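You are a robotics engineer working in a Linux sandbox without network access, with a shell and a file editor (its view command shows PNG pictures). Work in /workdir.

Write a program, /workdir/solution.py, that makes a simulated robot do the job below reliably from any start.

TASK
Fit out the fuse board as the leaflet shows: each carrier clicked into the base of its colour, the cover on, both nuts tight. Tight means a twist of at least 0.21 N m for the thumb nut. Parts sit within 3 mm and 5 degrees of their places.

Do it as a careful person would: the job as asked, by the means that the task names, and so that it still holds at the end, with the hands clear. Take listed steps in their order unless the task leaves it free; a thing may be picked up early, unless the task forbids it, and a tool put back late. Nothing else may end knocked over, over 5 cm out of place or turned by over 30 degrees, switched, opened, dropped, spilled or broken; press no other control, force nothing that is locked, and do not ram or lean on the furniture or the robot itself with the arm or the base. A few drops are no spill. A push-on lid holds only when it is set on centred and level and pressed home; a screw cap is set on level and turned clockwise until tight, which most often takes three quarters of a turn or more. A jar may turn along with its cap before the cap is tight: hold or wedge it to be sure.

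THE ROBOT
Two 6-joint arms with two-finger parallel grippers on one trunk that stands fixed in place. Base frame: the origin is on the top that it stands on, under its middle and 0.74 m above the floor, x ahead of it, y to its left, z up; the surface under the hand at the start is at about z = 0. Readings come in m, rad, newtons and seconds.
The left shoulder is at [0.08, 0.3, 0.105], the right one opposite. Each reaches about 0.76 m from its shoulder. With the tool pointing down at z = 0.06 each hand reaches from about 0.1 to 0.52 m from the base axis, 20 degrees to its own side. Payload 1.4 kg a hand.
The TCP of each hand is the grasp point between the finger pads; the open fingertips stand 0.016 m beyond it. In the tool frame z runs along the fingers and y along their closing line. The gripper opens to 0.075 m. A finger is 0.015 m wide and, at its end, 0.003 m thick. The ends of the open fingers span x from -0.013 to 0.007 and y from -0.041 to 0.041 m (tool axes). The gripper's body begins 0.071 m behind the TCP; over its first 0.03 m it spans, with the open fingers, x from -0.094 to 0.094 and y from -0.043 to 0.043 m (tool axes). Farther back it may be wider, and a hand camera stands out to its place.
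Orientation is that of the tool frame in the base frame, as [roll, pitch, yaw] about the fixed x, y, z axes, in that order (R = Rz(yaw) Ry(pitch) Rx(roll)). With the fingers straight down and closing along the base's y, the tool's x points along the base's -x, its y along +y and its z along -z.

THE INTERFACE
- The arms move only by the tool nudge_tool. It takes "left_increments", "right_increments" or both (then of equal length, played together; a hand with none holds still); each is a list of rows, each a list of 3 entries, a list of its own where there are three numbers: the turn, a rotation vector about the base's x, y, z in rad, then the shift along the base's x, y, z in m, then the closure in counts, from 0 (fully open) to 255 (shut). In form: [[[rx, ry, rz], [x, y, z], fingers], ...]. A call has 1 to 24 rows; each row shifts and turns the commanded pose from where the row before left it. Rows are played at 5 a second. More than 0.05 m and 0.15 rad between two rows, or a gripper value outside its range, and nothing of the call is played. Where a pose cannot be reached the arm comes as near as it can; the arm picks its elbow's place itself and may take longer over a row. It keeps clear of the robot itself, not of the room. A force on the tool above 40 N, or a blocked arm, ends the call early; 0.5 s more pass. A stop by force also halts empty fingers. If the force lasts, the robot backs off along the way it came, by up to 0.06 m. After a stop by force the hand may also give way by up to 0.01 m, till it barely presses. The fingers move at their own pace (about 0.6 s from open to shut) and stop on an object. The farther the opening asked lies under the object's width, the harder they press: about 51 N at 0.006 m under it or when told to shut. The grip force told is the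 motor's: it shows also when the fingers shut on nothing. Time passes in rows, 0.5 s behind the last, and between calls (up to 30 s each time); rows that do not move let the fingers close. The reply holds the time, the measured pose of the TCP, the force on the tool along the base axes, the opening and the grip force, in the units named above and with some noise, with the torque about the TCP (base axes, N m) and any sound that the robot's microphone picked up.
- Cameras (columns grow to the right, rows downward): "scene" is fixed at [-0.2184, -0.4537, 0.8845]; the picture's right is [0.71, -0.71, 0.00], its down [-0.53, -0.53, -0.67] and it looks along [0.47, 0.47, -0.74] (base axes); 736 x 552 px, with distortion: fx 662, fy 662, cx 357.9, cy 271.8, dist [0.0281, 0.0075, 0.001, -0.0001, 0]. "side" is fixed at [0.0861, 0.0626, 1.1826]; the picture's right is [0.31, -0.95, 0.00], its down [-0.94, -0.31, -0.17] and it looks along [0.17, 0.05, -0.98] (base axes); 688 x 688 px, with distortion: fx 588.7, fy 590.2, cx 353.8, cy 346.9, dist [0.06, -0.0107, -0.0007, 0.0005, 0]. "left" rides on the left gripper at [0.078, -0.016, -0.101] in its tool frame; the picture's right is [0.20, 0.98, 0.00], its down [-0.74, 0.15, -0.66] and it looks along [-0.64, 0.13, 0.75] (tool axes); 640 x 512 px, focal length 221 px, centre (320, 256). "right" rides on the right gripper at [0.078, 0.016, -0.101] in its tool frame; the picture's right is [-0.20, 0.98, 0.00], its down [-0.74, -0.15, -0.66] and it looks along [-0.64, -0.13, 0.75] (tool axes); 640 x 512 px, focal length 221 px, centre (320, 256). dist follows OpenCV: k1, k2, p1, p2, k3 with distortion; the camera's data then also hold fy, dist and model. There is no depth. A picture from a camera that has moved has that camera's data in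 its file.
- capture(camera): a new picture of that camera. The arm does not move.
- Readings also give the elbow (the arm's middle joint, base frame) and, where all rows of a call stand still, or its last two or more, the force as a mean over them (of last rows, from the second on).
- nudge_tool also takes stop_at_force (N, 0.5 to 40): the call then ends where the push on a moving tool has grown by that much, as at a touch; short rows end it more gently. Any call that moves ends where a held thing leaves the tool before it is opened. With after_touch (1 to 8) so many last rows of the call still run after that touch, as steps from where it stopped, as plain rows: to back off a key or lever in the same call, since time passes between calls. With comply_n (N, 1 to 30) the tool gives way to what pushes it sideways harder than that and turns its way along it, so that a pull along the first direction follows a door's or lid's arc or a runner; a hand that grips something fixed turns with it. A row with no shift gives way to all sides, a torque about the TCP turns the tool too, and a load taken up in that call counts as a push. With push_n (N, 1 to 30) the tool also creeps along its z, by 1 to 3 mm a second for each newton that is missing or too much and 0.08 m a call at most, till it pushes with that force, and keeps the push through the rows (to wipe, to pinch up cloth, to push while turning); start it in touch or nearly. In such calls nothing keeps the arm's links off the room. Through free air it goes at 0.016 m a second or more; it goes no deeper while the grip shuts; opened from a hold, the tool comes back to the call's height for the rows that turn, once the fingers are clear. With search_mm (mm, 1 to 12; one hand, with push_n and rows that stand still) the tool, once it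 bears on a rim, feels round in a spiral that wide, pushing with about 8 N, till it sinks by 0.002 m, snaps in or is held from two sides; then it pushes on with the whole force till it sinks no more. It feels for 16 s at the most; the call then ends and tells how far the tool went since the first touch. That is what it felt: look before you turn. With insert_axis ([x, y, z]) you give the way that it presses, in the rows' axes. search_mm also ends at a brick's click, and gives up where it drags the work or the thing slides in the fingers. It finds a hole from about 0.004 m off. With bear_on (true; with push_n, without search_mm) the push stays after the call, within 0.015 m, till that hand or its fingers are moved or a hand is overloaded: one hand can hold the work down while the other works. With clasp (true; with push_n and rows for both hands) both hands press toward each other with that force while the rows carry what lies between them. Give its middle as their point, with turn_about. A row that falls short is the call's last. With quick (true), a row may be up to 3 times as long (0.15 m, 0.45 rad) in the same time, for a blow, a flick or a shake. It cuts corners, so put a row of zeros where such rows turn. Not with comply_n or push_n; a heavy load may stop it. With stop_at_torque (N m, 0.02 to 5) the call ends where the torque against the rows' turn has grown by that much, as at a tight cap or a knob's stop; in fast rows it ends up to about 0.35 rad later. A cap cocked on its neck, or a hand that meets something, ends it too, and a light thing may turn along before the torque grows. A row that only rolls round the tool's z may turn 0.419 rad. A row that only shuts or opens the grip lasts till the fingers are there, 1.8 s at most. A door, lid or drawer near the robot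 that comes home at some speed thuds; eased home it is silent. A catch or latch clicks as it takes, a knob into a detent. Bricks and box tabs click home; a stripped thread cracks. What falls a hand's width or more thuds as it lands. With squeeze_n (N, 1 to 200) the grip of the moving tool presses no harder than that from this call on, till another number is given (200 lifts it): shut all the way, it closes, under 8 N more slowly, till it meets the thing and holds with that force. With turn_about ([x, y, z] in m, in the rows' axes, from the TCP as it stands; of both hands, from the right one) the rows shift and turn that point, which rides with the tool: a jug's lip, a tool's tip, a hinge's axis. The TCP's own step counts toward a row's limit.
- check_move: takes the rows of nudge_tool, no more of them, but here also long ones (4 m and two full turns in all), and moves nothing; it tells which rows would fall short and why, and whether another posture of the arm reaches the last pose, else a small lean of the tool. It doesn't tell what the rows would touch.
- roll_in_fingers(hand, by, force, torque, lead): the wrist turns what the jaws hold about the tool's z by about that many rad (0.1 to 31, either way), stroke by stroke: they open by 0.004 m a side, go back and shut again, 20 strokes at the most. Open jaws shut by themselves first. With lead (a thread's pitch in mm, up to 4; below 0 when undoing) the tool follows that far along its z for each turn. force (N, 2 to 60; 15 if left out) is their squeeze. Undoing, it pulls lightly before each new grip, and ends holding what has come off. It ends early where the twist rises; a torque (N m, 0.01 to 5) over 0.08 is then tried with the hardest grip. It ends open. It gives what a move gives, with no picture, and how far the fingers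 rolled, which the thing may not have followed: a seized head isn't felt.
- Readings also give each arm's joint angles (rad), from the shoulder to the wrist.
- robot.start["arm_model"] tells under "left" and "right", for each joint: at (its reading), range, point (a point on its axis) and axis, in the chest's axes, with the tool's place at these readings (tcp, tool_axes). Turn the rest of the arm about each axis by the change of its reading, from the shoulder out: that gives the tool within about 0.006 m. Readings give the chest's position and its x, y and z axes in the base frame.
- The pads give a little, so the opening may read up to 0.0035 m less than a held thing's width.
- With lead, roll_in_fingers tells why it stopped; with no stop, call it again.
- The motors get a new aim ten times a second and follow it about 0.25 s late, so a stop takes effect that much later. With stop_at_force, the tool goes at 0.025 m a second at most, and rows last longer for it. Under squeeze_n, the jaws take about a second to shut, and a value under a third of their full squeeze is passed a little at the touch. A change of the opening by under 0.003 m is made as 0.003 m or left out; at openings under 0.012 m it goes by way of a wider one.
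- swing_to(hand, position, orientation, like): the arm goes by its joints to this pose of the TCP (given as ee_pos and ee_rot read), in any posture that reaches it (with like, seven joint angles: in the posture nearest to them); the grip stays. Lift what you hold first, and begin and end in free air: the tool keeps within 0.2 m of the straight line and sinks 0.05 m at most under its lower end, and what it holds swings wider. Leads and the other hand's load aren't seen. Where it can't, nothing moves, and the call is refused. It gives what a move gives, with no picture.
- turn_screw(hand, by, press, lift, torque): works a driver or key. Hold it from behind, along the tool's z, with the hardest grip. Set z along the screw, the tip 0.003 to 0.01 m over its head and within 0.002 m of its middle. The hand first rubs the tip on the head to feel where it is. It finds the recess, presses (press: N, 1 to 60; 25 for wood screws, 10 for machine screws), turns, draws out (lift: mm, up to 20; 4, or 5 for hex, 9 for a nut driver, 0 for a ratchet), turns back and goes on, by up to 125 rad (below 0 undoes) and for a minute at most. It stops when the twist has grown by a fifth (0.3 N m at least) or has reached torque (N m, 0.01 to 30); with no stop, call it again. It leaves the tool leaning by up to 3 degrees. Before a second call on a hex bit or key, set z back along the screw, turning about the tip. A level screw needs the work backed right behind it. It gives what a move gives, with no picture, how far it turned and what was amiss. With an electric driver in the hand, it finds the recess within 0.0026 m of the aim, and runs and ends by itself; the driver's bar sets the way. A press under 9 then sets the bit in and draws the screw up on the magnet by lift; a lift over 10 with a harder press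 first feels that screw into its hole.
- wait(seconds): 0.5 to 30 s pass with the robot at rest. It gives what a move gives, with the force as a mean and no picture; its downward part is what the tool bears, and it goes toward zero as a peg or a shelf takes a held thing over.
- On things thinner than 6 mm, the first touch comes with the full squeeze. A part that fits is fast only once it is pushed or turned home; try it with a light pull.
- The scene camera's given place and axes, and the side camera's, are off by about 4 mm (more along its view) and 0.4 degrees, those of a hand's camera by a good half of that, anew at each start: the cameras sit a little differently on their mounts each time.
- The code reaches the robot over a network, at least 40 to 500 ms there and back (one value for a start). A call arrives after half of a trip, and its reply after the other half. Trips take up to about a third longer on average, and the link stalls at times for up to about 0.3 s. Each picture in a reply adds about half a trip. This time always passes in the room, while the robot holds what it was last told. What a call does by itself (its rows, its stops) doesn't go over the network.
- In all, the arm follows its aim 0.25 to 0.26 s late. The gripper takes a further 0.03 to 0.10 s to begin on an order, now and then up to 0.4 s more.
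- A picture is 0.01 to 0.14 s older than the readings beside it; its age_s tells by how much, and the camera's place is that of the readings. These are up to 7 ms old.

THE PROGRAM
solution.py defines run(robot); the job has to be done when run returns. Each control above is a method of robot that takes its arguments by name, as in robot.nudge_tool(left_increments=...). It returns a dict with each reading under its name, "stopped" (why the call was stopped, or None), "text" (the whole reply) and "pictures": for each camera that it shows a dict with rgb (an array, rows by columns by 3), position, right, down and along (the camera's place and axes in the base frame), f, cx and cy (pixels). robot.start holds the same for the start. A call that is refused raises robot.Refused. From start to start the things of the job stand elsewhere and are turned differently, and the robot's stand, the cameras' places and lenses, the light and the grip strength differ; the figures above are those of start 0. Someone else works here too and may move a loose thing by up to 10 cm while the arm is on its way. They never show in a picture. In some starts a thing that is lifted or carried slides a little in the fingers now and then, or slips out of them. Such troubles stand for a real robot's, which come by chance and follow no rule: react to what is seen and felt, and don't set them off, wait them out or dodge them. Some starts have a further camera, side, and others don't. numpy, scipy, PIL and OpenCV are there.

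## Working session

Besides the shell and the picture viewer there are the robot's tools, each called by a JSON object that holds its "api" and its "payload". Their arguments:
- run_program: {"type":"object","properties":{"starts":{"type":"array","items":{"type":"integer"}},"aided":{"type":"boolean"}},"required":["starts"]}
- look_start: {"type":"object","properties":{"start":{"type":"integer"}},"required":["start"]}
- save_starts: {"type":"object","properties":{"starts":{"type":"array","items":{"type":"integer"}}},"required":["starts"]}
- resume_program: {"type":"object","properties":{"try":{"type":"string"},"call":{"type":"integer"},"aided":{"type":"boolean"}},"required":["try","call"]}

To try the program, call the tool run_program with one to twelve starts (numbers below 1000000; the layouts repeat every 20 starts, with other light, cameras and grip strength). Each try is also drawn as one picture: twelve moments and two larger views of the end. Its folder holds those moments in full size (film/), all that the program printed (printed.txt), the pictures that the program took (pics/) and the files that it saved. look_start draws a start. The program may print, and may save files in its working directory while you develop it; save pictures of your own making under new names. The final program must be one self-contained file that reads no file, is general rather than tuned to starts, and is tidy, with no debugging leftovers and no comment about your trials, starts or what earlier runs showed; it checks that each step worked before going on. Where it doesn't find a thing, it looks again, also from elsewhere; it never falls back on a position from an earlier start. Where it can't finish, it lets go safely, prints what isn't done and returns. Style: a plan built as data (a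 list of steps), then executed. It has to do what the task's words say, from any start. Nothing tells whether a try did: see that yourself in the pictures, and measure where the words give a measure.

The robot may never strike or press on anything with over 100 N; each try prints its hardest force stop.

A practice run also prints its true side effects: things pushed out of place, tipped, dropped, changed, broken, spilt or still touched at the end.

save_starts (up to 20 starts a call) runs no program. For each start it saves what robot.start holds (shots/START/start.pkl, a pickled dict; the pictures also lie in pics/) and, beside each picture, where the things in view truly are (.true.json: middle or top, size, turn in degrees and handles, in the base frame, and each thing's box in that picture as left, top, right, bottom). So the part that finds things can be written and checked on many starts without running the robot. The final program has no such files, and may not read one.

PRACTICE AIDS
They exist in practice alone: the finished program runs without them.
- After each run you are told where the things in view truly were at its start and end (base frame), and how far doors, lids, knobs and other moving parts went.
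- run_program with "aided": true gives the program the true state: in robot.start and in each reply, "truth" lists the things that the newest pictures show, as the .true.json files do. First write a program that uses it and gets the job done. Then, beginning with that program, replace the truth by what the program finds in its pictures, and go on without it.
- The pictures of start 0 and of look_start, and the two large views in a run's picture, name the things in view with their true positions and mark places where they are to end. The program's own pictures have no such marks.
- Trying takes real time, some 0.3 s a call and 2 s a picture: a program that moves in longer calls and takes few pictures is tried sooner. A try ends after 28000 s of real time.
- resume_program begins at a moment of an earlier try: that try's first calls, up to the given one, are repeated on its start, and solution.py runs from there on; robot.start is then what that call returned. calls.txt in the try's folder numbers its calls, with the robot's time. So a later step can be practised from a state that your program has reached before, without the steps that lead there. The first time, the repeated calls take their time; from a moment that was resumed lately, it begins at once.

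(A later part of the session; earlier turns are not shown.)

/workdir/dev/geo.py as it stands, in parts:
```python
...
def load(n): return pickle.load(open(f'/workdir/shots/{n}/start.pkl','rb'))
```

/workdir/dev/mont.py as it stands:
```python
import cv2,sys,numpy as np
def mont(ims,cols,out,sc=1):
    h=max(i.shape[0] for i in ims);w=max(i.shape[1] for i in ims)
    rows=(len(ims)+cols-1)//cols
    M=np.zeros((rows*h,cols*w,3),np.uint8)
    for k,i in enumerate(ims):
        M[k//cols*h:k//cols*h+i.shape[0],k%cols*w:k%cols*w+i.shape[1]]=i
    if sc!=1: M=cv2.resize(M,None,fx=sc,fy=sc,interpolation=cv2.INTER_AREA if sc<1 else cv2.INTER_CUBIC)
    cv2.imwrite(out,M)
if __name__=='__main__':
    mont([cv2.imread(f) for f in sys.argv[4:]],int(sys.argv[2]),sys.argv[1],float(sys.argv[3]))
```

View /workdir/dev/c.png

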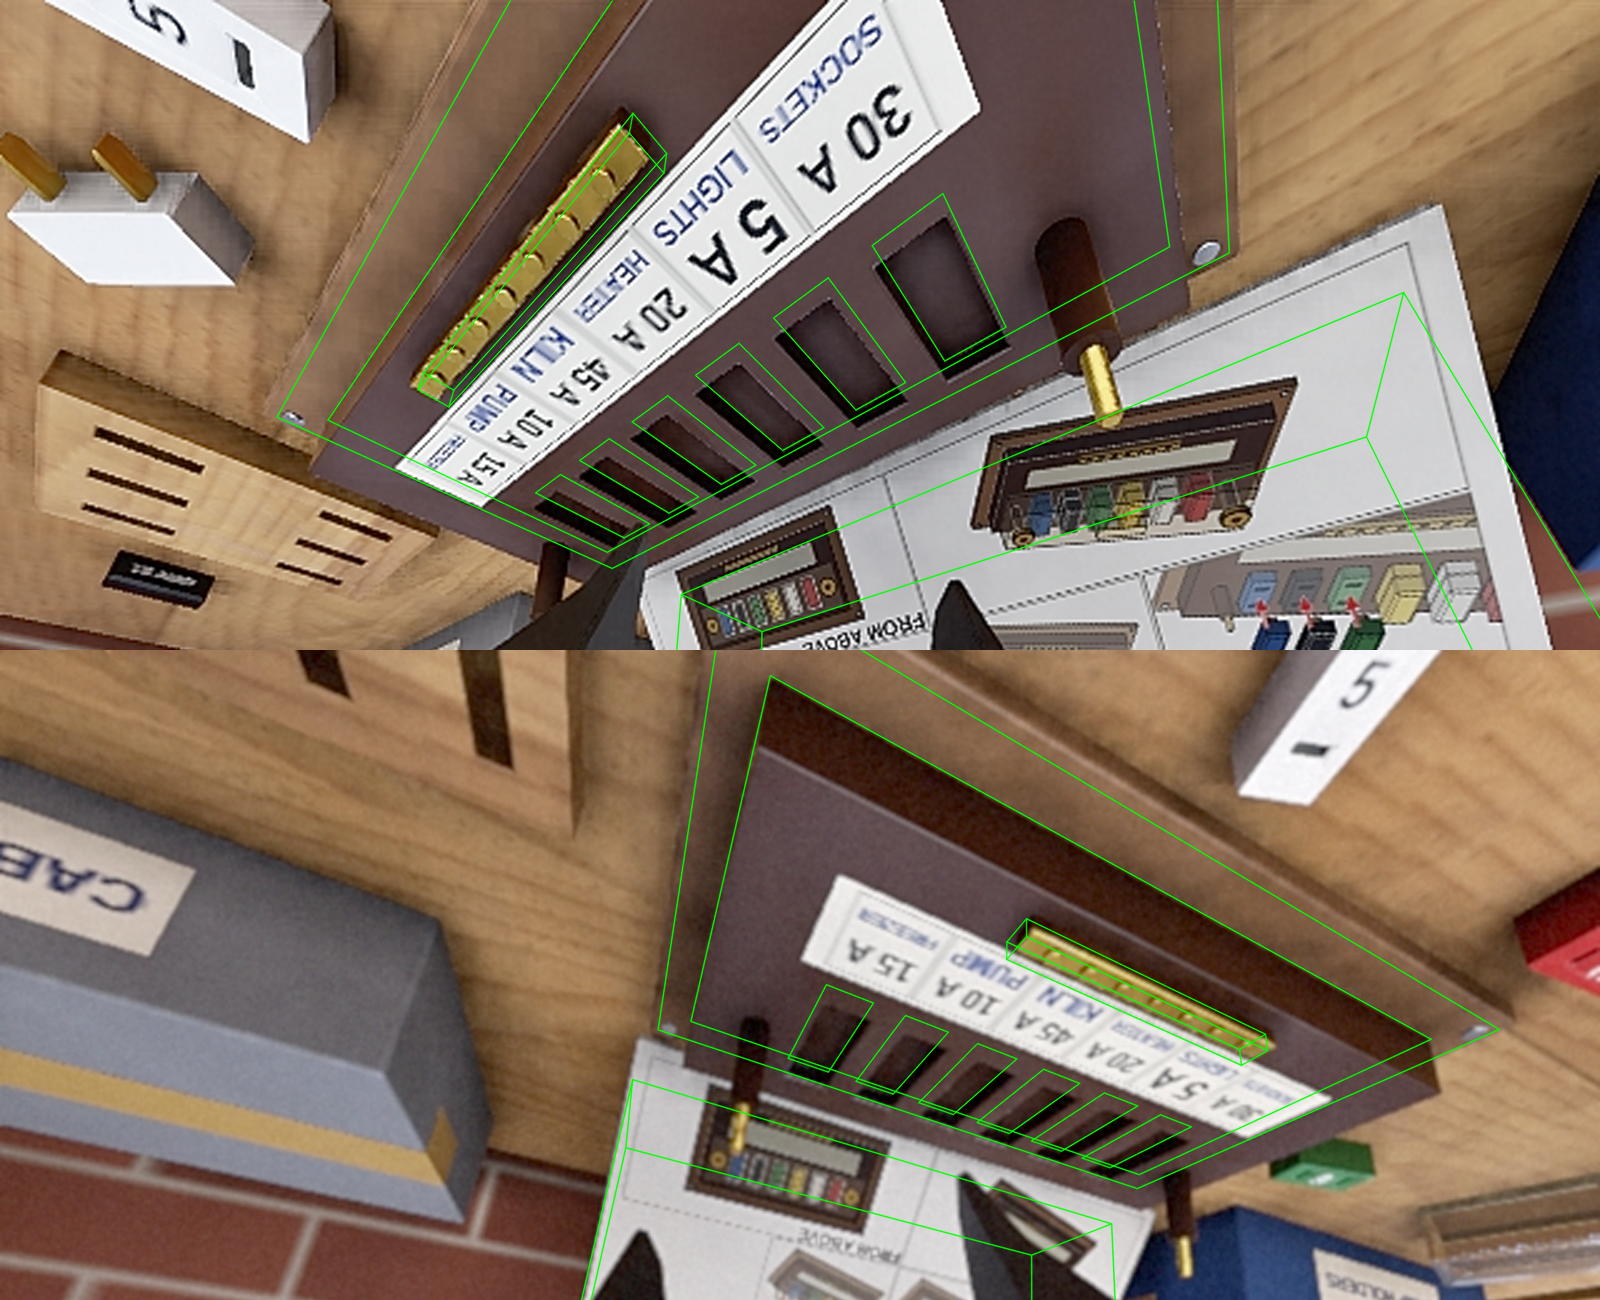

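```bash
cd /workdir; ls; ls dev; cat dev/kin.py; cat dev/xhead.py
```

```text
dev
pics
runs
shots
solution.py
start0
c.png
c1.png
c2.png
cal1.pkl
cal1.py
cal2.pkl
cal2.py
cal3.pkl
cal3.py
cal4.py
cal5.py
cal6.py
cal7.py
cal8.py
crop.py
e1.py
e2.py
e3.py
ef.py
fing.py
geo.py
kin.py
kin0.py
m1.png
m2.png
mont.py
o0.png
o1.png
o2.png
sfm.py
truth.py
xhead.py
import numpy as np
from scipy.spatial.transform import Rotation as Rot
def rot(v): return Rot.from_rotvec(v).as_matrix()
def rotvec(R): return Rot.from_matrix(R).as_rotvec()
def rx(a): c,s=np.cos(a),np.sin(a); return np.array([[1,0,0],[0,c,-s],[0,s,c]])
def ry(a): c,s=np.cos(a),np.sin(a); return np.array([[c,0,s],[0,1,0],[-s,0,c]])
def rz(a): c,s=np.cos(a),np.sin(a); return np.array([[c,-s,0],[s,c,0],[0,0,1]])
SIDE={'left':1,'right':-1}
LO=np.array([-2.58,-1.535,0.035,-1.535,-1.535,-2.059]); HI=np.array([2.58,2.059,3.054,1.535,1.535,2.059])
def to_q(hand,a):
    s=-SIDE[hand]; return np.array([s*a[0],a[1],a[3],a[4],s*(a[5]-np.pi/2),s*a[6]])
def from_q(hand,q):
    s=-SIDE[hand]; return [s*q[0],q[1],0.0,q[2],q[3],s*q[4]+np.pi/2,s*q[5]]
def frames(hand,q):
    p=np.array([0.06,0.3*SIDE[hand],0.105]); R=rz(q[0]); out=[(p,R)]
    for step,turn in (((0.02,0,0),ry(q[1])),((0,0,0.264),ry(q[2])),((-0.06,0,0.245),ry(q[3])),((0,0,0.074),rx(q[4])),((0,0,0),rz(q[5])),((0.044,0,0.1663),np.eye(3))):
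        p=p+R@step; R=R@turn; out.append((p,R))
    return out
def fk(hand,q): return frames(hand,q)[-1]
def ik(hand,p,R):
    w=p-R@(0.044,0,0.1663)-(0.06,0.3*SIDE[hand],0.105)
    q1=np.arctan2(w[1],w[0]); M=rz(-q1)@R
    q5=np.arcsin(np.clip(-M[1,2],-1,1)); phi=np.arctan2(M[0,2],M[2,2])%(2*np.pi); q6=np.arctan2(M[1,0],M[1,1])
    a=np.hypot(w[0],w[1])-0.02-0.074*np.sin(phi); b=w[2]-0.074*np.cos(phi)
    l1,l2,off=0.264,np.hypot(.06,.245),np.arctan2(.06,.245)
    c=(a*a+b*b-l1*l1-l2*l2)/(2*l1*l2)
    if abs(c)>1: return None
    e=np.arccos(c); q2=np.arctan2(a,b)-np.arctan2(l2*np.sin(e),l1+l2*np.cos(e)); q3=e+off
    return np.array([q1,q2,q3,phi-q2-q3,q5,q6])
def margin(q): return -9 if q is None else min((q-LO).min(),(HI-q).min())
DOWN=np.diag([-1.,1,-1])
import pickle, time
LOG=[]
class X:
    def __init__(s,robot):
        s.r=robot; s.last=robot.start; s.grip={'left':0,'right':0}
        s.cmd={h:s.pose(h) for h in SIDE}
    def pose(s,h): return np.array(s.last[h+'_ee_pos']),Rot.from_euler('xyz',s.last[h+'_ee_rot']).as_matrix()
    def call(s,name,**k):
        t=time.time(); r=getattr(s.r,name)(**k)
        if 'left_ee_pos' in r: s.last=r
        LOG.append((name,k,r,dict(s.cmd))); s.dt=time.time()-t
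        return r
    def show(s,h,tag=''):
        p,R=s.pose(h); cp,cR=s.cmd[h]; r=s.last
        print(tag,h,'t',r['t'],'p',np.round(p,4),'err mm',np.round((p-cp)*1e3,1),'deg',np.round(np.degrees(rotvec(R@cR.T)),1),'F',r[h+'_contact_force'],'T',r[h+'_ft_torque'],'w',r[h+'_width'],r[h+'_gripper_force'],r['stopped'],list(r['pictures']),'%.1fs'%s.dt)
    def go(s,h,p,R,step=0.03,turn=0.12,hold=0,**k):
        p=np.array(p,float); cp,cR=s.cmd[h]; d=p-cp; w=rotvec(R@cR.T)
        n=int(max(1,np.ceil(np.linalg.norm(d)/step),np.ceil(np.linalg.norm(w)/turn)))
        rows=[[list(w/n),list(d/n),s.grip[h]]]*n+[[[0,0,0],[0,0,0],s.grip[h]]]*hold
        s.cmd[h]=(p,R)
        for i in range(0,len(rows),24): r=s.call('nudge_tool',**{h+'_increments':rows[i:i+24]},**k)
        s.show(h); return r
    def swing(s,h,p,R):
        s.cmd[h]=(np.array(p,float),R)
        r=s.call('swing_to',hand=h,position=list(map(float,p)),orientation=list(Rot.from_matrix(R).as_euler('xyz'))); s.show(h,'swing'); return r
    def fingers(s,h,c,**k):
        s.grip[h]=c; r=s.call('nudge_tool',**{h+'_increments':[[[0,0,0],[0,0,0],c]]},**k); s.show(h,'grip'); return r
    def cap(s,c):
        r=s.call('capture',camera=c); return r
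def tool(yaw,pitch,roll=0): return rz(np.radians(yaw))@ry(-np.radians(pitch))@rx(np.radians(roll))@DOWN
def run(robot):
    x=X(robot)
    try: body(x)
    finally: pickle.dump(LOG,open('log.pkl','wb'))
HULL=np.array([[0,.041,.016],[0,-.041,.016],[.094,.03,-.085],[.094,-.03,-.085],[.094,0,-.12],[-.094,.05,-.071],[-.094,-.05,-.071],[-.08,0,-.2]])
def jgo(x,h,q1,hold=0):
    q0=ik(h,*x.cmd[h]); n=1
    while True:
        P=[fk(h,q0+(q1-q0)*k/n) for k in range(n+1)]
        rows=[[list(rotvec(b[1]@a[1].T)),list(b[0]-a[0]),x.grip[h]] for a,b in zip(P,P[1:])]
        if max(max(np.linalg.norm(r[0])/0.14,np.linalg.norm(r[1])/0.045) for r in rows)<1: break
        n+=1
    rows+=[[[0,0,0],[0,0,0],x.grip[h]]]*hold
    x.cmd[h]=P[-1]
    for i in range(0,len(rows),24):
        r=x.call('nudge_tool',**{h+'_increments':rows[i:i+24]})
        if 'out of reach' in r['text'] or r['stopped']:
            print('SHORT',[l for l in r['text'].split('\n') if 'reach' in l],r['stopped']); x.cmd[h]=x.pose(h); break
    return r
```

```bash
cd /workdir/dev; cat ef.py; cat cal1.py; cat geo.py; cat truth.py
```

```text
import numpy as np, cv2, pickle, json
from kin import *
from scipy.optimize import least_squares
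np.set_printoptions(precision=4,suppress=True,linewidth=170)
class V:
    def __init__(s,p):
        s.p=p; s.rgb=p['rgb']; s.img=s.rgb.astype(np.float32)
        R=np.array([p['right'],p['down'],p['along']]).T; u,_,vt=np.linalg.svd(R); s.R=u@vt; s.t=np.array(p['position'],float)
        s.R0=s.R.copy(); s.t0=s.t.copy(); s.f=np.array([p['f'],p.get('fy',p['f'])]); s.c=np.array([p['cx'],p['cy']])-0.5; s.dist=p.get('dist')
    def proj(s,P,R=None,t=None):
        R=s.R if R is None else R; t=s.t if t is None else t
        d=(P-t)@R; z=np.maximum(d[...,2],1e-4); x,y=d[...,0]/z,d[...,1]/z
        if s.dist is not None:
            k1,k2,p1,p2,k3=s.dist; r2=np.minimum(x*x+y*y,2); g=1+k1*r2+k2*r2**2+k3*r2**3
            x,y=x*g+2*p1*x*y+p2*(r2+2*x*x), y*g+p1*(r2+2*y*y)+2*p2*x*y
        return np.stack([x,y],-1)*s.f+s.c
    def ray(s,uv):
        x=(np.asarray(uv,float)-s.c)/s.f
        if s.dist is not None: x=cv2.undistortPoints(x.reshape(-1,1,2),np.eye(3),np.array(s.dist,float)).reshape(x.shape)
        return np.concatenate([x,np.ones_like(x[...,:1])],-1)@s.R.T
    def onz(s,uv,z):
        d=s.ray(uv); return s.t+d*((z-s.t[2])/d[...,2:])
    def ortho(s,x0,x1,y0,y1,z,res):
        X,Y=np.meshgrid(np.arange(x1,x0,-res),np.arange(y1,y0,-res),indexing='ij')
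        uv=s.proj(np.stack([X,Y,np.full_like(X,z)],-1)).astype(np.float32)
        return cv2.remap(s.rgb,uv[...,0],uv[...,1],cv2.INTER_CUBIC)
def views(run):
    L=pickle.load(open(f'/workdir/runs/{run}/log.pkl','rb')); out=[]; last=None
    for n,k,r,c in L:
        if 'left_ee_pos' in r: last=r
        for cam,p in r['pictures'].items():
            v=V(p); v.cam=cam; v.rd=last; v.cmd=c; out.append(v)
    return out
def draw(v,segs,sc=2,col=(0,255,0),im=None):
    if im is None: im=cv2.resize(v.rgb[...,::-1],None,fx=sc,fy=sc,interpolation=cv2.INTER_CUBIC)
    for a,b in segs:
        P=np.linspace(a,b,12); ok=((P-v.t)@v.R[:,2])>0.01
        uv=(v.proj(P[ok])+0.5)*sc-0.5
        if len(uv)>1: cv2.polylines(im,[np.round(uv*16).astype(np.int32)],False,col,1,cv2.LINE_AA,4)
    return im
def box_edges(c,size,R=np.eye(3),skip_bottom=False):
    out=[]; h=np.array(size)/2; c=np.array(c,float)
    for a in range(3):
        b,d=(a+1)%3,(a+2)%3
        for sb in(-1,1):
            for sd in(-1,1):
                m=c+R[:,b]*sb*h[b]+R[:,d]*sd*h[d]
                if skip_bottom and a!=2 and (m-c)[2]<-1e-4: continue
                out.append((m-R[:,a]*h[a],m+R[:,a]*h[a],R[:,b]*sb,R[:,d]*sd))
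    return out
def rect_edges(c,sx,sy,R=np.eye(3)):
    P=[np.array(c)+R@(a*sx/2,b*sy/2,0) for a,b in((1,1),(-1,1),(-1,-1),(1,-1))]; n=R[:,2]
    return [(P[i],P[(i+1)%4],n,n) for i in range(4)]
def hidden(eye,P,boxes,shrink=0.0007):
    hid=np.zeros(len(P),bool)
    for c,size,R in boxes:
        o=(eye-c)@R; d=(P-eye)@R; d=np.where(np.abs(d)<1e-9,1e-9,d); h=np.array(size)/2-shrink
        t1=(-h-o)/d; t2=(h-o)/d; tn=np.minimum(t1,t2).max(1); tf=np.maximum(t1,t2).min(1)
        hid|=(tn<tf)&(tn<1)&(tf>0)
    return hid
def sample(v,E,boxes,mask,step=4,border=3):
    E=np.array(E); I=[];U=[]
    vis=(np.einsum('ij,ij->i',v.t-E[:,0],E[:,2])>0)|(np.einsum('ij,ij->i',v.t-E[:,0],E[:,3])>0)
    for i in np.flatnonzero(vis):
        a,b=E[i,:2]; d=max(0.05,min(np.linalg.norm(a-v.t),np.linalg.norm(b-v.t),np.linalg.norm((a+b)/2-v.t)))
        n=int(np.linalg.norm(np.cross(b-a,(a+b)/2-v.t))/np.linalg.norm((a+b)/2-v.t)/d*v.f[0]/step)
        if n<2: continue
        u=(np.arange(n)+1)/(n+1); I+= [i]*n; U+=list(u)
    I=np.array(I,int);U=np.array(U)
    P=E[I,0]+(E[I,1]-E[I,0])*U[:,None]; uv=v.proj(P); H,W=v.rgb.shape[:2]
    ok=((P-v.t)@v.R[:,2]>0.02)&(uv>border).all(1)&(uv<(W-1-border,H-1-border)).all(1)
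    ok&=~hidden(v.t,P,boxes)
    if mask is not None: k=np.flatnonzero(ok); ok[k]=~mask[uv[k,1].round().astype(int),uv[k,0].round().astype(int)]
    I,U,P,uv=I[ok],U[ok],P[ok],uv[ok]
    T=v.proj(P+(E[I,1]-E[I,0])*1e-3)-uv; T/=np.linalg.norm(T,axis=1,keepdims=True)+1e-12
    return I,U,P,uv,np.stack([-T[:,1],T[:,0]],1)
def grab(img,uv):
    uv=uv.astype(np.float32); return cv2.remap(img,uv[...,0],uv[...,1],cv2.INTER_LINEAR,borderMode=cv2.BORDER_REPLICATE)
def peaks(v,uv,n,reach):
    s=np.arange(-reach-1.5,reach+1.6,0.5); T=np.stack([n[:,1],-n[:,0]],1)
    pr=sum(grab(v.img,uv[:,None]+T[:,None]*k+n[:,None]*s[None,:,None]) for k in(-1,0,1))/3
    g=np.linalg.norm(pr[:,4:]-pr[:,:-4],axis=2)+np.linalg.norm(pr[:,3:-1]-pr[:,1:-3],axis=2); s=s[2:-2]
    g=g/((pr[:,4:]+pr[:,:-4]).mean(2).mean(1,keepdims=True)/2+50)
    sc=np.minimum(g,1.0)+0.05*g; sc=sc*np.exp(-0.5*(s/(0.8*reach))**2)
    ispk=np.zeros_like(g,bool); ispk[:,1:-1]=(g[:,1:-1]>=g[:,:-2])&(g[:,1:-1]>=g[:,2:])
    k=np.clip((sc*ispk).argmax(1),1,len(s)-2); r=np.arange(len(k)); a,b,c=g[r,k-1],g[r,k],g[r,k+1]
    off=s[k]+0.5*np.clip(0.5*(a-c)/np.minimum(a-2*b+c,-1e-6),-1,1)
    return off,b*ispk[r,k]
from ef import *
import truth
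from mont import mont
G=dict(top=0.036,lx=-0.0615,lw=0.037,ll=0.250,pitch=0.039,pw=0.0235,pl=0.0535,px0=-0.103,px1=0.047,py=0.16,plz=0.008,qx0=-0.122,qx1=0.06,qy=0.176)
def board(B,g):
    E=rect_edges(B+(g['lx'],0,g['top']+0.0005),g['lw'],g['ll'])
    for i in range(6): E+=rect_edges(B+(0,(i-2.5)*g['pitch'],g['top']),g['pl'],g['pw'])
    E+=rect_edges(B+((g['px0']+g['px1'])/2,0,g['top']),g['px1']-g['px0'],2*g['py'])
    return E
def scene(n):
    T=truth.truth(n); E=[];bx=[]
    for t in T:
        c=np.array(t['centre']); R=rz(np.radians(t['yaw']))
        if t['name']=='fuse base': E+=box_edges(c,t['size'],R); bx.append((c,t['size'],R))
        if t['name']=='carrier holder': E+=rect_edges(c+(0,0,0.01),0.14,0.15,R); bx.append((c,t['size'],R)); H=c
        if t['name']=='fuse carrier':
            c=c+R@(0.0075,0,0); s=(0.022,0.048,0.022); E+=box_edges(c,s,R); bx.append((c,s,R))
    B=np.array([H[0]+0.11,H[1]+0.285,0]); bx.append((B+(-0.028,0,0.017),(0.15,0.32,0.034),np.eye(3)))
    return E,bx,B
def gmask(vs):
    g=np.array([v.rgb.max(2) for v in vs]); m=(np.percentile(g,15,axis=0)<35)|(g.std(0)<14)
    m=(np.percentile(g,80,axis=0)<95)|(g.std(0)<18); m[:190]=0
    m=cv2.morphologyEx(m.astype(np.uint8),cv2.MORPH_CLOSE,np.ones((15,15))); m[330:]=1
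    return cv2.dilate(m,np.ones((7,7)))>0
def coarse(v,E,bx,mask):
    g=cv2.GaussianBlur(np.log(v.img+25),(0,0),1.5); gx=cv2.Sobel(g,-1,1,0)/8; gy=cv2.Sobel(g,-1,0,1)/8
    J=np.stack([(gx*gx).sum(2),(gx*gy).sum(2),(gy*gy).sum(2)],-1); J[mask]=0
    m=J[...,0]+J[...,2]; J=J/(m+0.003)[...,None]
    I,U,P,uv,n=sample(v,E,bx,mask,6); w=np.stack([n[:,0]**2,2*n[:,0]*n[:,1],n[:,1]**2],1); w=w-0.35*np.array([1,0,1])
    tcp=v.t+v.R@(0,0,0.0); best=np.zeros(6); rng=np.random.default_rng(0); piv=np.array(v.rd[v.cam+'_ee_pos'])-0.08*Rot.from_euler('xyz',v.rd[v.cam+'_ee_rot']).as_matrix()[:,2]
    for blur,sr,st,N in((5,.035,.004,2500),(3,.015,.004,1200),(2,.008,.003,800),(1,.004,.0015,600)):
        Jb=cv2.GaussianBlur(J,(0,0),blur); X=best+rng.normal(size=(N,6))*([sr]*3+[st]*3); X[0]=best
        Rs=Rot.from_rotvec(X[:,:3]).as_matrix(); ts=piv+Rs@(v.t-piv)+X[:,3:]
        q=v.proj(P[None],Rs@v.R,ts[:,None]).astype(np.float32)
        sc=(cv2.remap(Jb,q[...,0],q[...,1],cv2.INTER_LINEAR)*w).sum((1,2)); best=X[sc.argmax()]
    R=rot(best[:3]); v.t=piv+R@(v.t-piv)+best[3:]; v.R=R@v.R
def refine(v,E,bx,mask,reaches=(6,4,3,2,2)):
    for reach in reaches:
        I,U,P,uv,n=sample(v,E,bx,mask); off,g=peaks(v,uv,n,reach); ok=g>0.15
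        if ok.sum()<30: return 0,9,0
        q=uv+n*off[:,None]
        f=lambda x:((v.proj(P[ok],rot(x[:3])@v.R,v.t+x[3:])-q[ok])*n[ok]).sum(1)
        r=least_squares(f,np.zeros(6),loss='cauchy',f_scale=reach/4,x_scale=[1,1,1,.2,.2,.2])
        v.R=rot(r.x[:3])@v.R; v.t=v.t+r.x[3:]
    v.m=(I[ok],U[ok],q[ok],n[ok]); v.J=r.jac
    return len(ok),np.median(np.abs(r.fun)),(np.abs(r.fun)<0.8).sum()/len(ok)
if __name__=='__main__':
  ALL={}
  for n in (0,4,16):
    vs=views(f'003_start{n}'); E,bx,B=scene(n); E=board(B,G)+E
    masks={h:gmask([v for v in vs if v.cam==h]) for h in SIDE}
    for v in vs:
        try: coarse(v,E,bx,masks[v.cam]); v.q=refine(v,E,bx,masks[v.cam])
        except Exception as e: v.q=(0,9,0)
        v.img=None
    print(n,np.round(sorted(v.q[2] for v in vs),2))
    ALL[n]=(vs,masks)
    if n==0: mont([draw(v,[e[:2] for e in E],1.5) for v in vs[1:90:15]],2,'c.png')
  pickle.dump(ALL,open('cal1.pkl','wb'))
import numpy as np, cv2, pickle, json
def proj(p,P):
    P=np.asarray(P,float); d=P-np.asarray(p['position'])
    z=d@np.asarray(p['along']); x=d@np.asarray(p['right'])/z; y=d@np.asarray(p['down'])/z
    if 'dist' in p:
        k1,k2,p1,p2,k3=p['dist']; r2=x*x+y*y; s=1+k1*r2+k2*r2**2+k3*r2**3
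        x,y=x*s+2*p1*x*y+p2*(r2+2*x*x), y*s+p1*(r2+2*y*y)+2*p2*x*y
    return np.stack([p['cx']+p['f']*x,p['cy']+p.get('fy',p['f'])*y],-1)
def ortho(p,x0,x1,y0,y1,z,res):
    xs=np.arange(x1,x0,-res); ys=np.arange(y1,y0,-res)
    X,Y=np.meshgrid(xs,ys,indexing='ij')
    uv=proj(p,np.stack([X,Y,np.full_like(X,z)],-1)).astype(np.float32)
    return cv2.remap(p['rgb'],uv[...,0],uv[...,1],cv2.INTER_CUBIC)
def load(n): return pickle.load(open(f'/workdir/shots/{n}/start.pkl','rb'))
import json,glob
def truth(n):
    T={}
    for f in sorted(glob.glob(f'/workdir/shots/{n}/pics/*.true.json')):
        for t in json.load(open(f))['things']:
            T[(t['name'],tuple(t['centre']))]=t
    return sorted(T.values(),key=lambda t:t['name'])
if __name__=='__main__':
  for n in range(20):
    T=truth(n)
    print(n,len(T))
    for nm in ['fuse base','fuse carrier','thumb nut','fuse cover','carrier holder']:
        print('  ',nm[-6:],' '.join('(%d,%d,%d|%d%s)'%(*[round(c*1000) for c in t['centre']],t['yaw'],'' if t['tilt']==(90 if nm=='fuse carrier' else 0) else ' TILT%d'%t['tilt']) for t in T if t['name']==nm))
    o={t['name'] for t in T}-{'fuse base','fuse carrier','thumb nut','fuse cover','carrier holder'}
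    if o: print(o)
```

View /workdir/start0/pics/000_side.png

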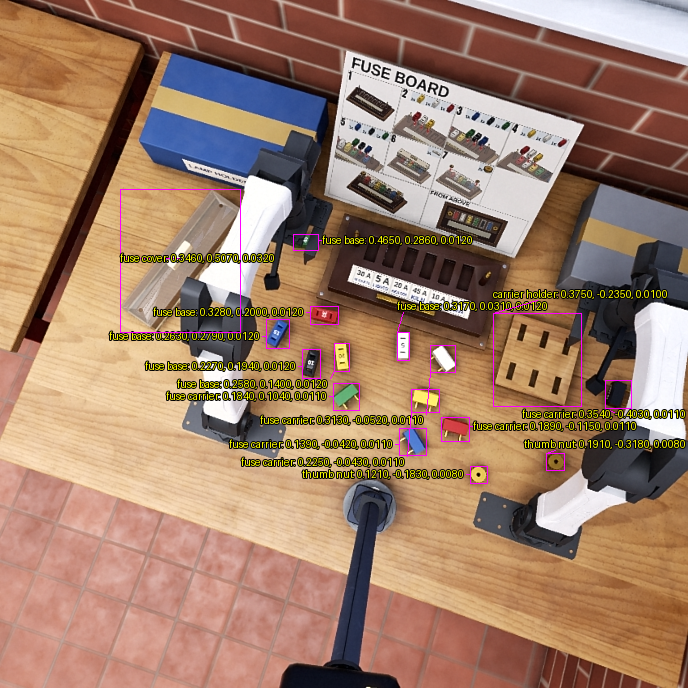

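View /workdir/start0/pics/000_scene.png

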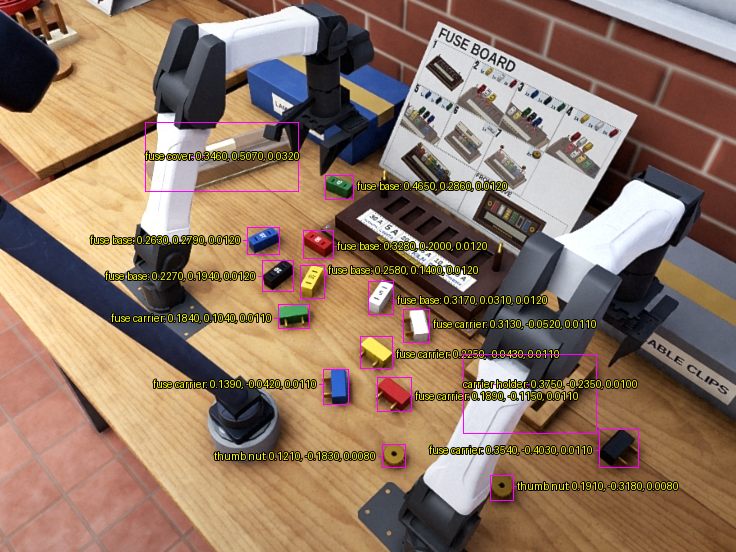

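```bash
cd /workdir/dev; python truth.py; python -c "
import json;print(json.dumps(json.load(open('/workdir/shots/0/pics/000_side.true.json')))[:1500])"; ls /workdir/shots/0/pics /workdir/runs /workdir/runs/004_start4
```

```text
0 16
   e base (328,200,12|-174) (317,31,12|106) (258,140,12|115) (465,286,12|13) (227,194,12|94) (263,279,12|80)
   arrier (189,-115,11|2) (313,-52,11|-38) (225,-43,11|3) (184,104,11|55) (354,-403,11|87) (139,-42,11|-41)
   mb nut (191,-318,8|20) (121,-183,8|101)
    cover (346,507,32|164)
   holder (375,-235,10|-90)
1 16
   e base (478,380,12|-18) (144,67,12|-137) (250,133,12|-17) (328,200,12|105) (133,183,12|-170) (297,5,12|-41)
   arrier (173,-53,11|-171) (320,105,11|177) (142,-234,11|168) (266,-94,11|5) (259,-183,11|-9) (469,-323,11|-122)
   mb nut (288,-368,8|-29) (345,-389,8|-166)
    cover (340,530,32|162)
   holder (375,-185,10|-90)
2 16
   e base (277,-61,12|-12) (304,410,12|-81) (180,158,12|-61) (250,0,12|-86) (363,174,12|-121) (98,13,12|-43)
   arrier (234,-141,11|68) (268,-535,11|-5) (348,-527,11|-85) (164,-78,11|-35) (173,-276,11|-157) (193,-467,11|-53)
   mb nut (203,-211,8|-160) (357,-461,8|-178)
    cover (305,279,32|-3)
   holder (325,-335,10|-90)
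3 16
   e base (419,160,12|153) (205,129,12|19) (267,-118,12|-77) (484,197,12|64) (233,47,12|94) (487,126,12|59)
   arrier (298,-185,11|6) (167,-444,11|20) (273,-273,11|-6) (321,-560,11|164) (414,-555,11|99) (348,-279,19|177 TILT0)
   mb nut (186,-273,8|150) (162,-375,8|-122)
    cover (358,285,32|3)
   holder (375,-385,10|-90)
4 16
   e base (455,275,12|-155) (234,202,12|-106) (211,109,12|165) (148,10,12|119) (333,362,12|-107) (227,324,12|159)
   arrier (381,-377,11|-89) (178,-264,11|157) (449,-180,11|-72) (208,-399,11|127) (243,29,11|132) (175,-156,11|110)
   mb nut (215,-96,8|108) (282,-426,8|174)
    cover (132,473,32|8)
   holder (325,-235,10|-90)
5 16
   e base (198,159,12|173) (121,34,12|171) (134,133,12|69) (185,44,12|-130) (268,347,12|-85) (273,66,12|105)
   arrier (391,-190,15|-92 TILT105) (258,-472,11|-166) (411,-425,11|11) (208,-163,11|150) (256,-90,11|-19) (173,-45,11|65)
   mb nut (179,-229,8|24) (219,-411,8|-85)
    cover (277,429,32|-176)
   holder (325,-285,10|-90)
6 16
   e base (335,61,12|-172) (399,428,12|78) (539,189,12|133) (373,213,12|25) (255,-19,12|-137) (345,-26,12|72)
   arrier (214,-375,11|-4) (472,-530,11|-96) (292,-453,11|-19) (280,-535,11|-119) (265,-199,11|-79) (549,-247,14|-96 TILT101)
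   mb nut (531,-394,8|89) (293,-305,8|-30)
    cover (395,320,32|0)
   holder (425,-335,10|-90)
7 16
   e base (354,238,12|-119) (339,-10,12|103) (559,160,12|-30) (192,-54,12|112) (368,99,12|-146) (125,174,12|92)
   arrier (378,-76,11|-7) (259,-213,11|-79) (563,-269,11|-53) (450,-289,26|-21 TILT0) (207,-351,11|-43) (527,-402,11|16)
   mb nut (368,-475,8|-77) (298,-373,8|-3)
    cover (470,304,32|-87)
   holder (410,-353,10|-86)
8 16
   e base (401,379,12|154) (178,271,12|-49) (342,121,12|8) (504,343,12|3) (339,285,12|-169) (290,197,12|64)
   arrier (220,-159,11|47) (308,-207,11|-20) (317,37,11|-32) (526,-300,11|-116) (191,53,11|148) (529,-172,11|-20)
   mb nut (462,-322,8|-75) (334,-31,8|115)
    cover (360,542,32|-36)
   holder (425,-185,10|-90)
9 16
   e base (321,249,12|-73) (320,321,12|35) (520,312,12|35) (332,177,12|69) (287,108,12|47) (165,164,12|92)
   arrier (306,-336,11|127) (282,-141,11|-113) (528,-361,11|5) (436,-367,11|-76) (370,39,11|45) (501,-485,11|-125)
   mb nut (371,-468,8|114) (281,-228,8|138)
    cover (380,440,32|179)
   holder (425,-235,10|-90)
10 16
   e base (435,270,12|151) (379,194,12|30) (386,497,12|72) (287,185,12|161) (182,262,12|112) (363,55,12|-42)
   arrier (508,-458,11|-169) (532,-379,11|-140) (350,-177,11|-68) (338,-388,11|76) (274,87,11|48) (232,-219,11|-46)
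   mb nut (641,-227,8|170) (403,-501,8|-157)
    cover (397,369,32|-1)
   holder (425,-285,10|-90)
11 16
   e base (512,286,12|-25) (339,167,12|118) (334,38,12|11) (232,144,12|-131) (438,509,12|-125) (254,219,12|-85)
   arrier (287,-284,11|134) (196,-322,11|-108) (527,-423,11|-171) (186,-152,11|-57) (194,72,11|-20) (326,-43,11|-47)
   mb nut (344,-448,8|120) (447,-410,8|-61)
    cover (408,381,32|1)
   holder (425,-285,10|-90)
12 16
   e base (247,214,12|72) (367,73,12|-84) (510,355,12|-137) (253,322,12|-51) (274,153,12|-174) (349,206,12|-124)
   arrier (452,-399,11|-173) (344,137,11|-26) (269,-43,11|-101) (264,-181,11|133) (285,56,11|-10) (420,-315,11|-148)
   mb nut (338,-53,8|178) (349,-304,8|-166)
    cover (306,512,32|-21)
   holder (425,-185,10|-90)
13 16
   e base (297,-52,12|80) (237,361,12|-103) (400,154,12|-111) (518,111,12|112) (200,23,12|-171) (489,170,12|-108)
   arrier (211,-107,11|53) (444,-311,11|107) (246,-580,11|55) (259,-332,11|-15) (539,-329,11|-25) (317,-592,11|-93)
   mb nut (218,-441,8|-162) (308,-254,8|-78)
    cover (315,266,32|-4)
   holder (411,-403,10|-91)
14 16
   e base (443,304,12|165) (380,146,12|-136) (358,232,12|-81) (294,181,12|-2) (577,280,12|-175) (173,159,12|55)
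   arrier (330,82,11|-73) (273,-137,11|76) (350,-57,11|116) (456,-391,11|131) (268,0,11|-69) (244,-385,11|-92)
   mb nut (394,-374,8|174) (530,-341,8|-54)
    cover (345,515,32|-54)
   holder (425,-235,10|-90)
15 16
   e base (412,20,12|-23) (355,-124,12|-121) (379,-69,12|96) (269,-195,12|50) (297,-69,12|177) (443,87,12|-103)
   arrier (530,-513,11|-6) (285,-260,11|-178) (323,-420,11|-11) (509,-666,11|-12) (355,-216,11|-26) (249,-363,11|-174)
   mb nut (365,-643,8|9) (388,-366,8|-26)
    cover (207,112,32|171)
   holder (425,-535,10|-90)
16 16
   e base (378,-21,12|-82) (381,47,12|70) (319,301,12|96) (326,111,12|-43) (284,39,12|-77) (243,-80,12|-47)
   arrier (339,-97,11|166) (291,-169,11|173) (253,-265,11|27) (554,-283,11|32) (383,-436,11|94) (365,-212,11|-169)
   mb nut (455,-517,8|-70) (323,-454,8|162)
    cover (397,219,32|-3)
   holder (425,-335,10|-90)
17 16
   e base (498,114,12|68) (355,-3,12|102) (504,169,12|-67) (319,142,12|-105) (223,-31,12|82) (342,-137,12|-84)
   arrier (312,-206,11|-118) (186,-418,11|36) (207,-181,11|122) (287,-293,11|48) (320,-71,11|115) (547,-379,11|-30)
   mb nut (284,-588,8|50) (487,-577,8|7)
    cover (416,318,32|0)
   holder (425,-435,10|-90)
18 16
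   e base (356,30,12|-99) (363,-58,12|69) (245,99,12|-149) (311,91,12|8) (410,234,12|-28) (249,179,12|-172)
   arrier (183,-218,11|-27) (276,-226,11|-37) (275,-505,11|137) (191,-125,11|-166) (477,-496,11|-55) (276,-55,11|70)
   mb nut (414,-423,8|-145) (230,-371,8|159)
    cover (381,400,32|175)
   holder (425,-285,10|-90)
19 16
   e base (401,92,12|157) (356,-249,12|-63) (282,26,12|-128) (550,80,12|14) (292,-130,12|90) (463,144,12|133)
   arrier (264,-248,11|102) (389,-555,11|-7) (530,-381,11|-156) (511,-564,11|-19) (452,-678,11|20) (259,-391,11|106)
   mb nut (374,-192,8|-78) (199,-518,8|21)
    cover (278,319,32|38)
   holder (425,-435,10|-90)
{"time_s": 0.0, "things": [{"name": "fuse base", "centre": [0.328, 0.2, 0.012], "size": [0.022, 0.052, 0.024], "yaw": -174.0, "tilt": 0, "foot_top_z": [0.0, 0.024], "box": [310, 306, 338, 324]}, {"name": "fuse base", "centre": [0.317, 0.031, 0.012], "size": [0.022, 0.052, 0.024], "yaw": 106.0, "tilt": 0, "foot_top_z": [0.0, 0.024], "box": [397, 332, 409, 360]}, {"name": "fuse base", "centre": [0.258, 0.14, 0.012], "size": [0.022, 0.052, 0.024], "yaw": 115.0, "tilt": 0, "foot_top_z": [0.0, 0.024], "box": [334, 343, 349, 371]}, {"name": "fuse base", "centre": [0.465, 0.286, 0.012], "size": [0.022, 0.052, 0.024], "yaw": 13.0, "tilt": 0, "foot_top_z": [0.0, 0.024], "box": [293, 234, 318, 250]}, {"name": "fuse base", "centre": [0.227, 0.194, 0.012], "size": [0.022, 0.052, 0.024], "yaw": 94.0, "tilt": 0, "foot_top_z": [0.0, 0.024], "box": [302, 349, 320, 378]}, {"name": "fuse base", "centre": [0.263, 0.279, 0.012], "size": [0.022, 0.052, 0.024], "yaw": 80.0, "tilt": 0, "foot_top_z": [0.0, 0.024], "box": [266, 319, 289, 348]}, {"name": "fuse cover", "centre": [0.346, 0.507, 0.032], "size": [0.3, 0.074, 0.064], "yaw": 164.0, "tilt": 0,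 "foot_top_z": [0.0, 0.064], "box": [120, 189, 240, 332]}, {"name": "fuse carrier", "centre": [0.189, -0.115, 0.011], "size": [0.022, 0.048, 0.037], "yaw": 2.0, "tilt": 90, "foot_top_z": [0.0, 0.022], "box": [441, 417, 469, 441]}, {"name": "fuse carrier", "centre": [0.313, -0.052, 0.011], "size": [0.022, 0.048, 0.037], "yaw": -38.0, "tilt": 90, "foot_to
/workdir/runs:
002_start0
003_start0
003_start16
003_start4
004_start4

/workdir/runs/004_start4:
calls.txt
film
film.png
log.pkl
pics
printed.txt
solution.py

/workdir/shots/0/pics:
000_left.json
000_left.png
000_left.true.json
000_right.json
000_right.png
000_right.true.json
000_scene.json
000_scene.png
000_scene.true.json
000_side.json
000_side.png
000_side.true.json
```

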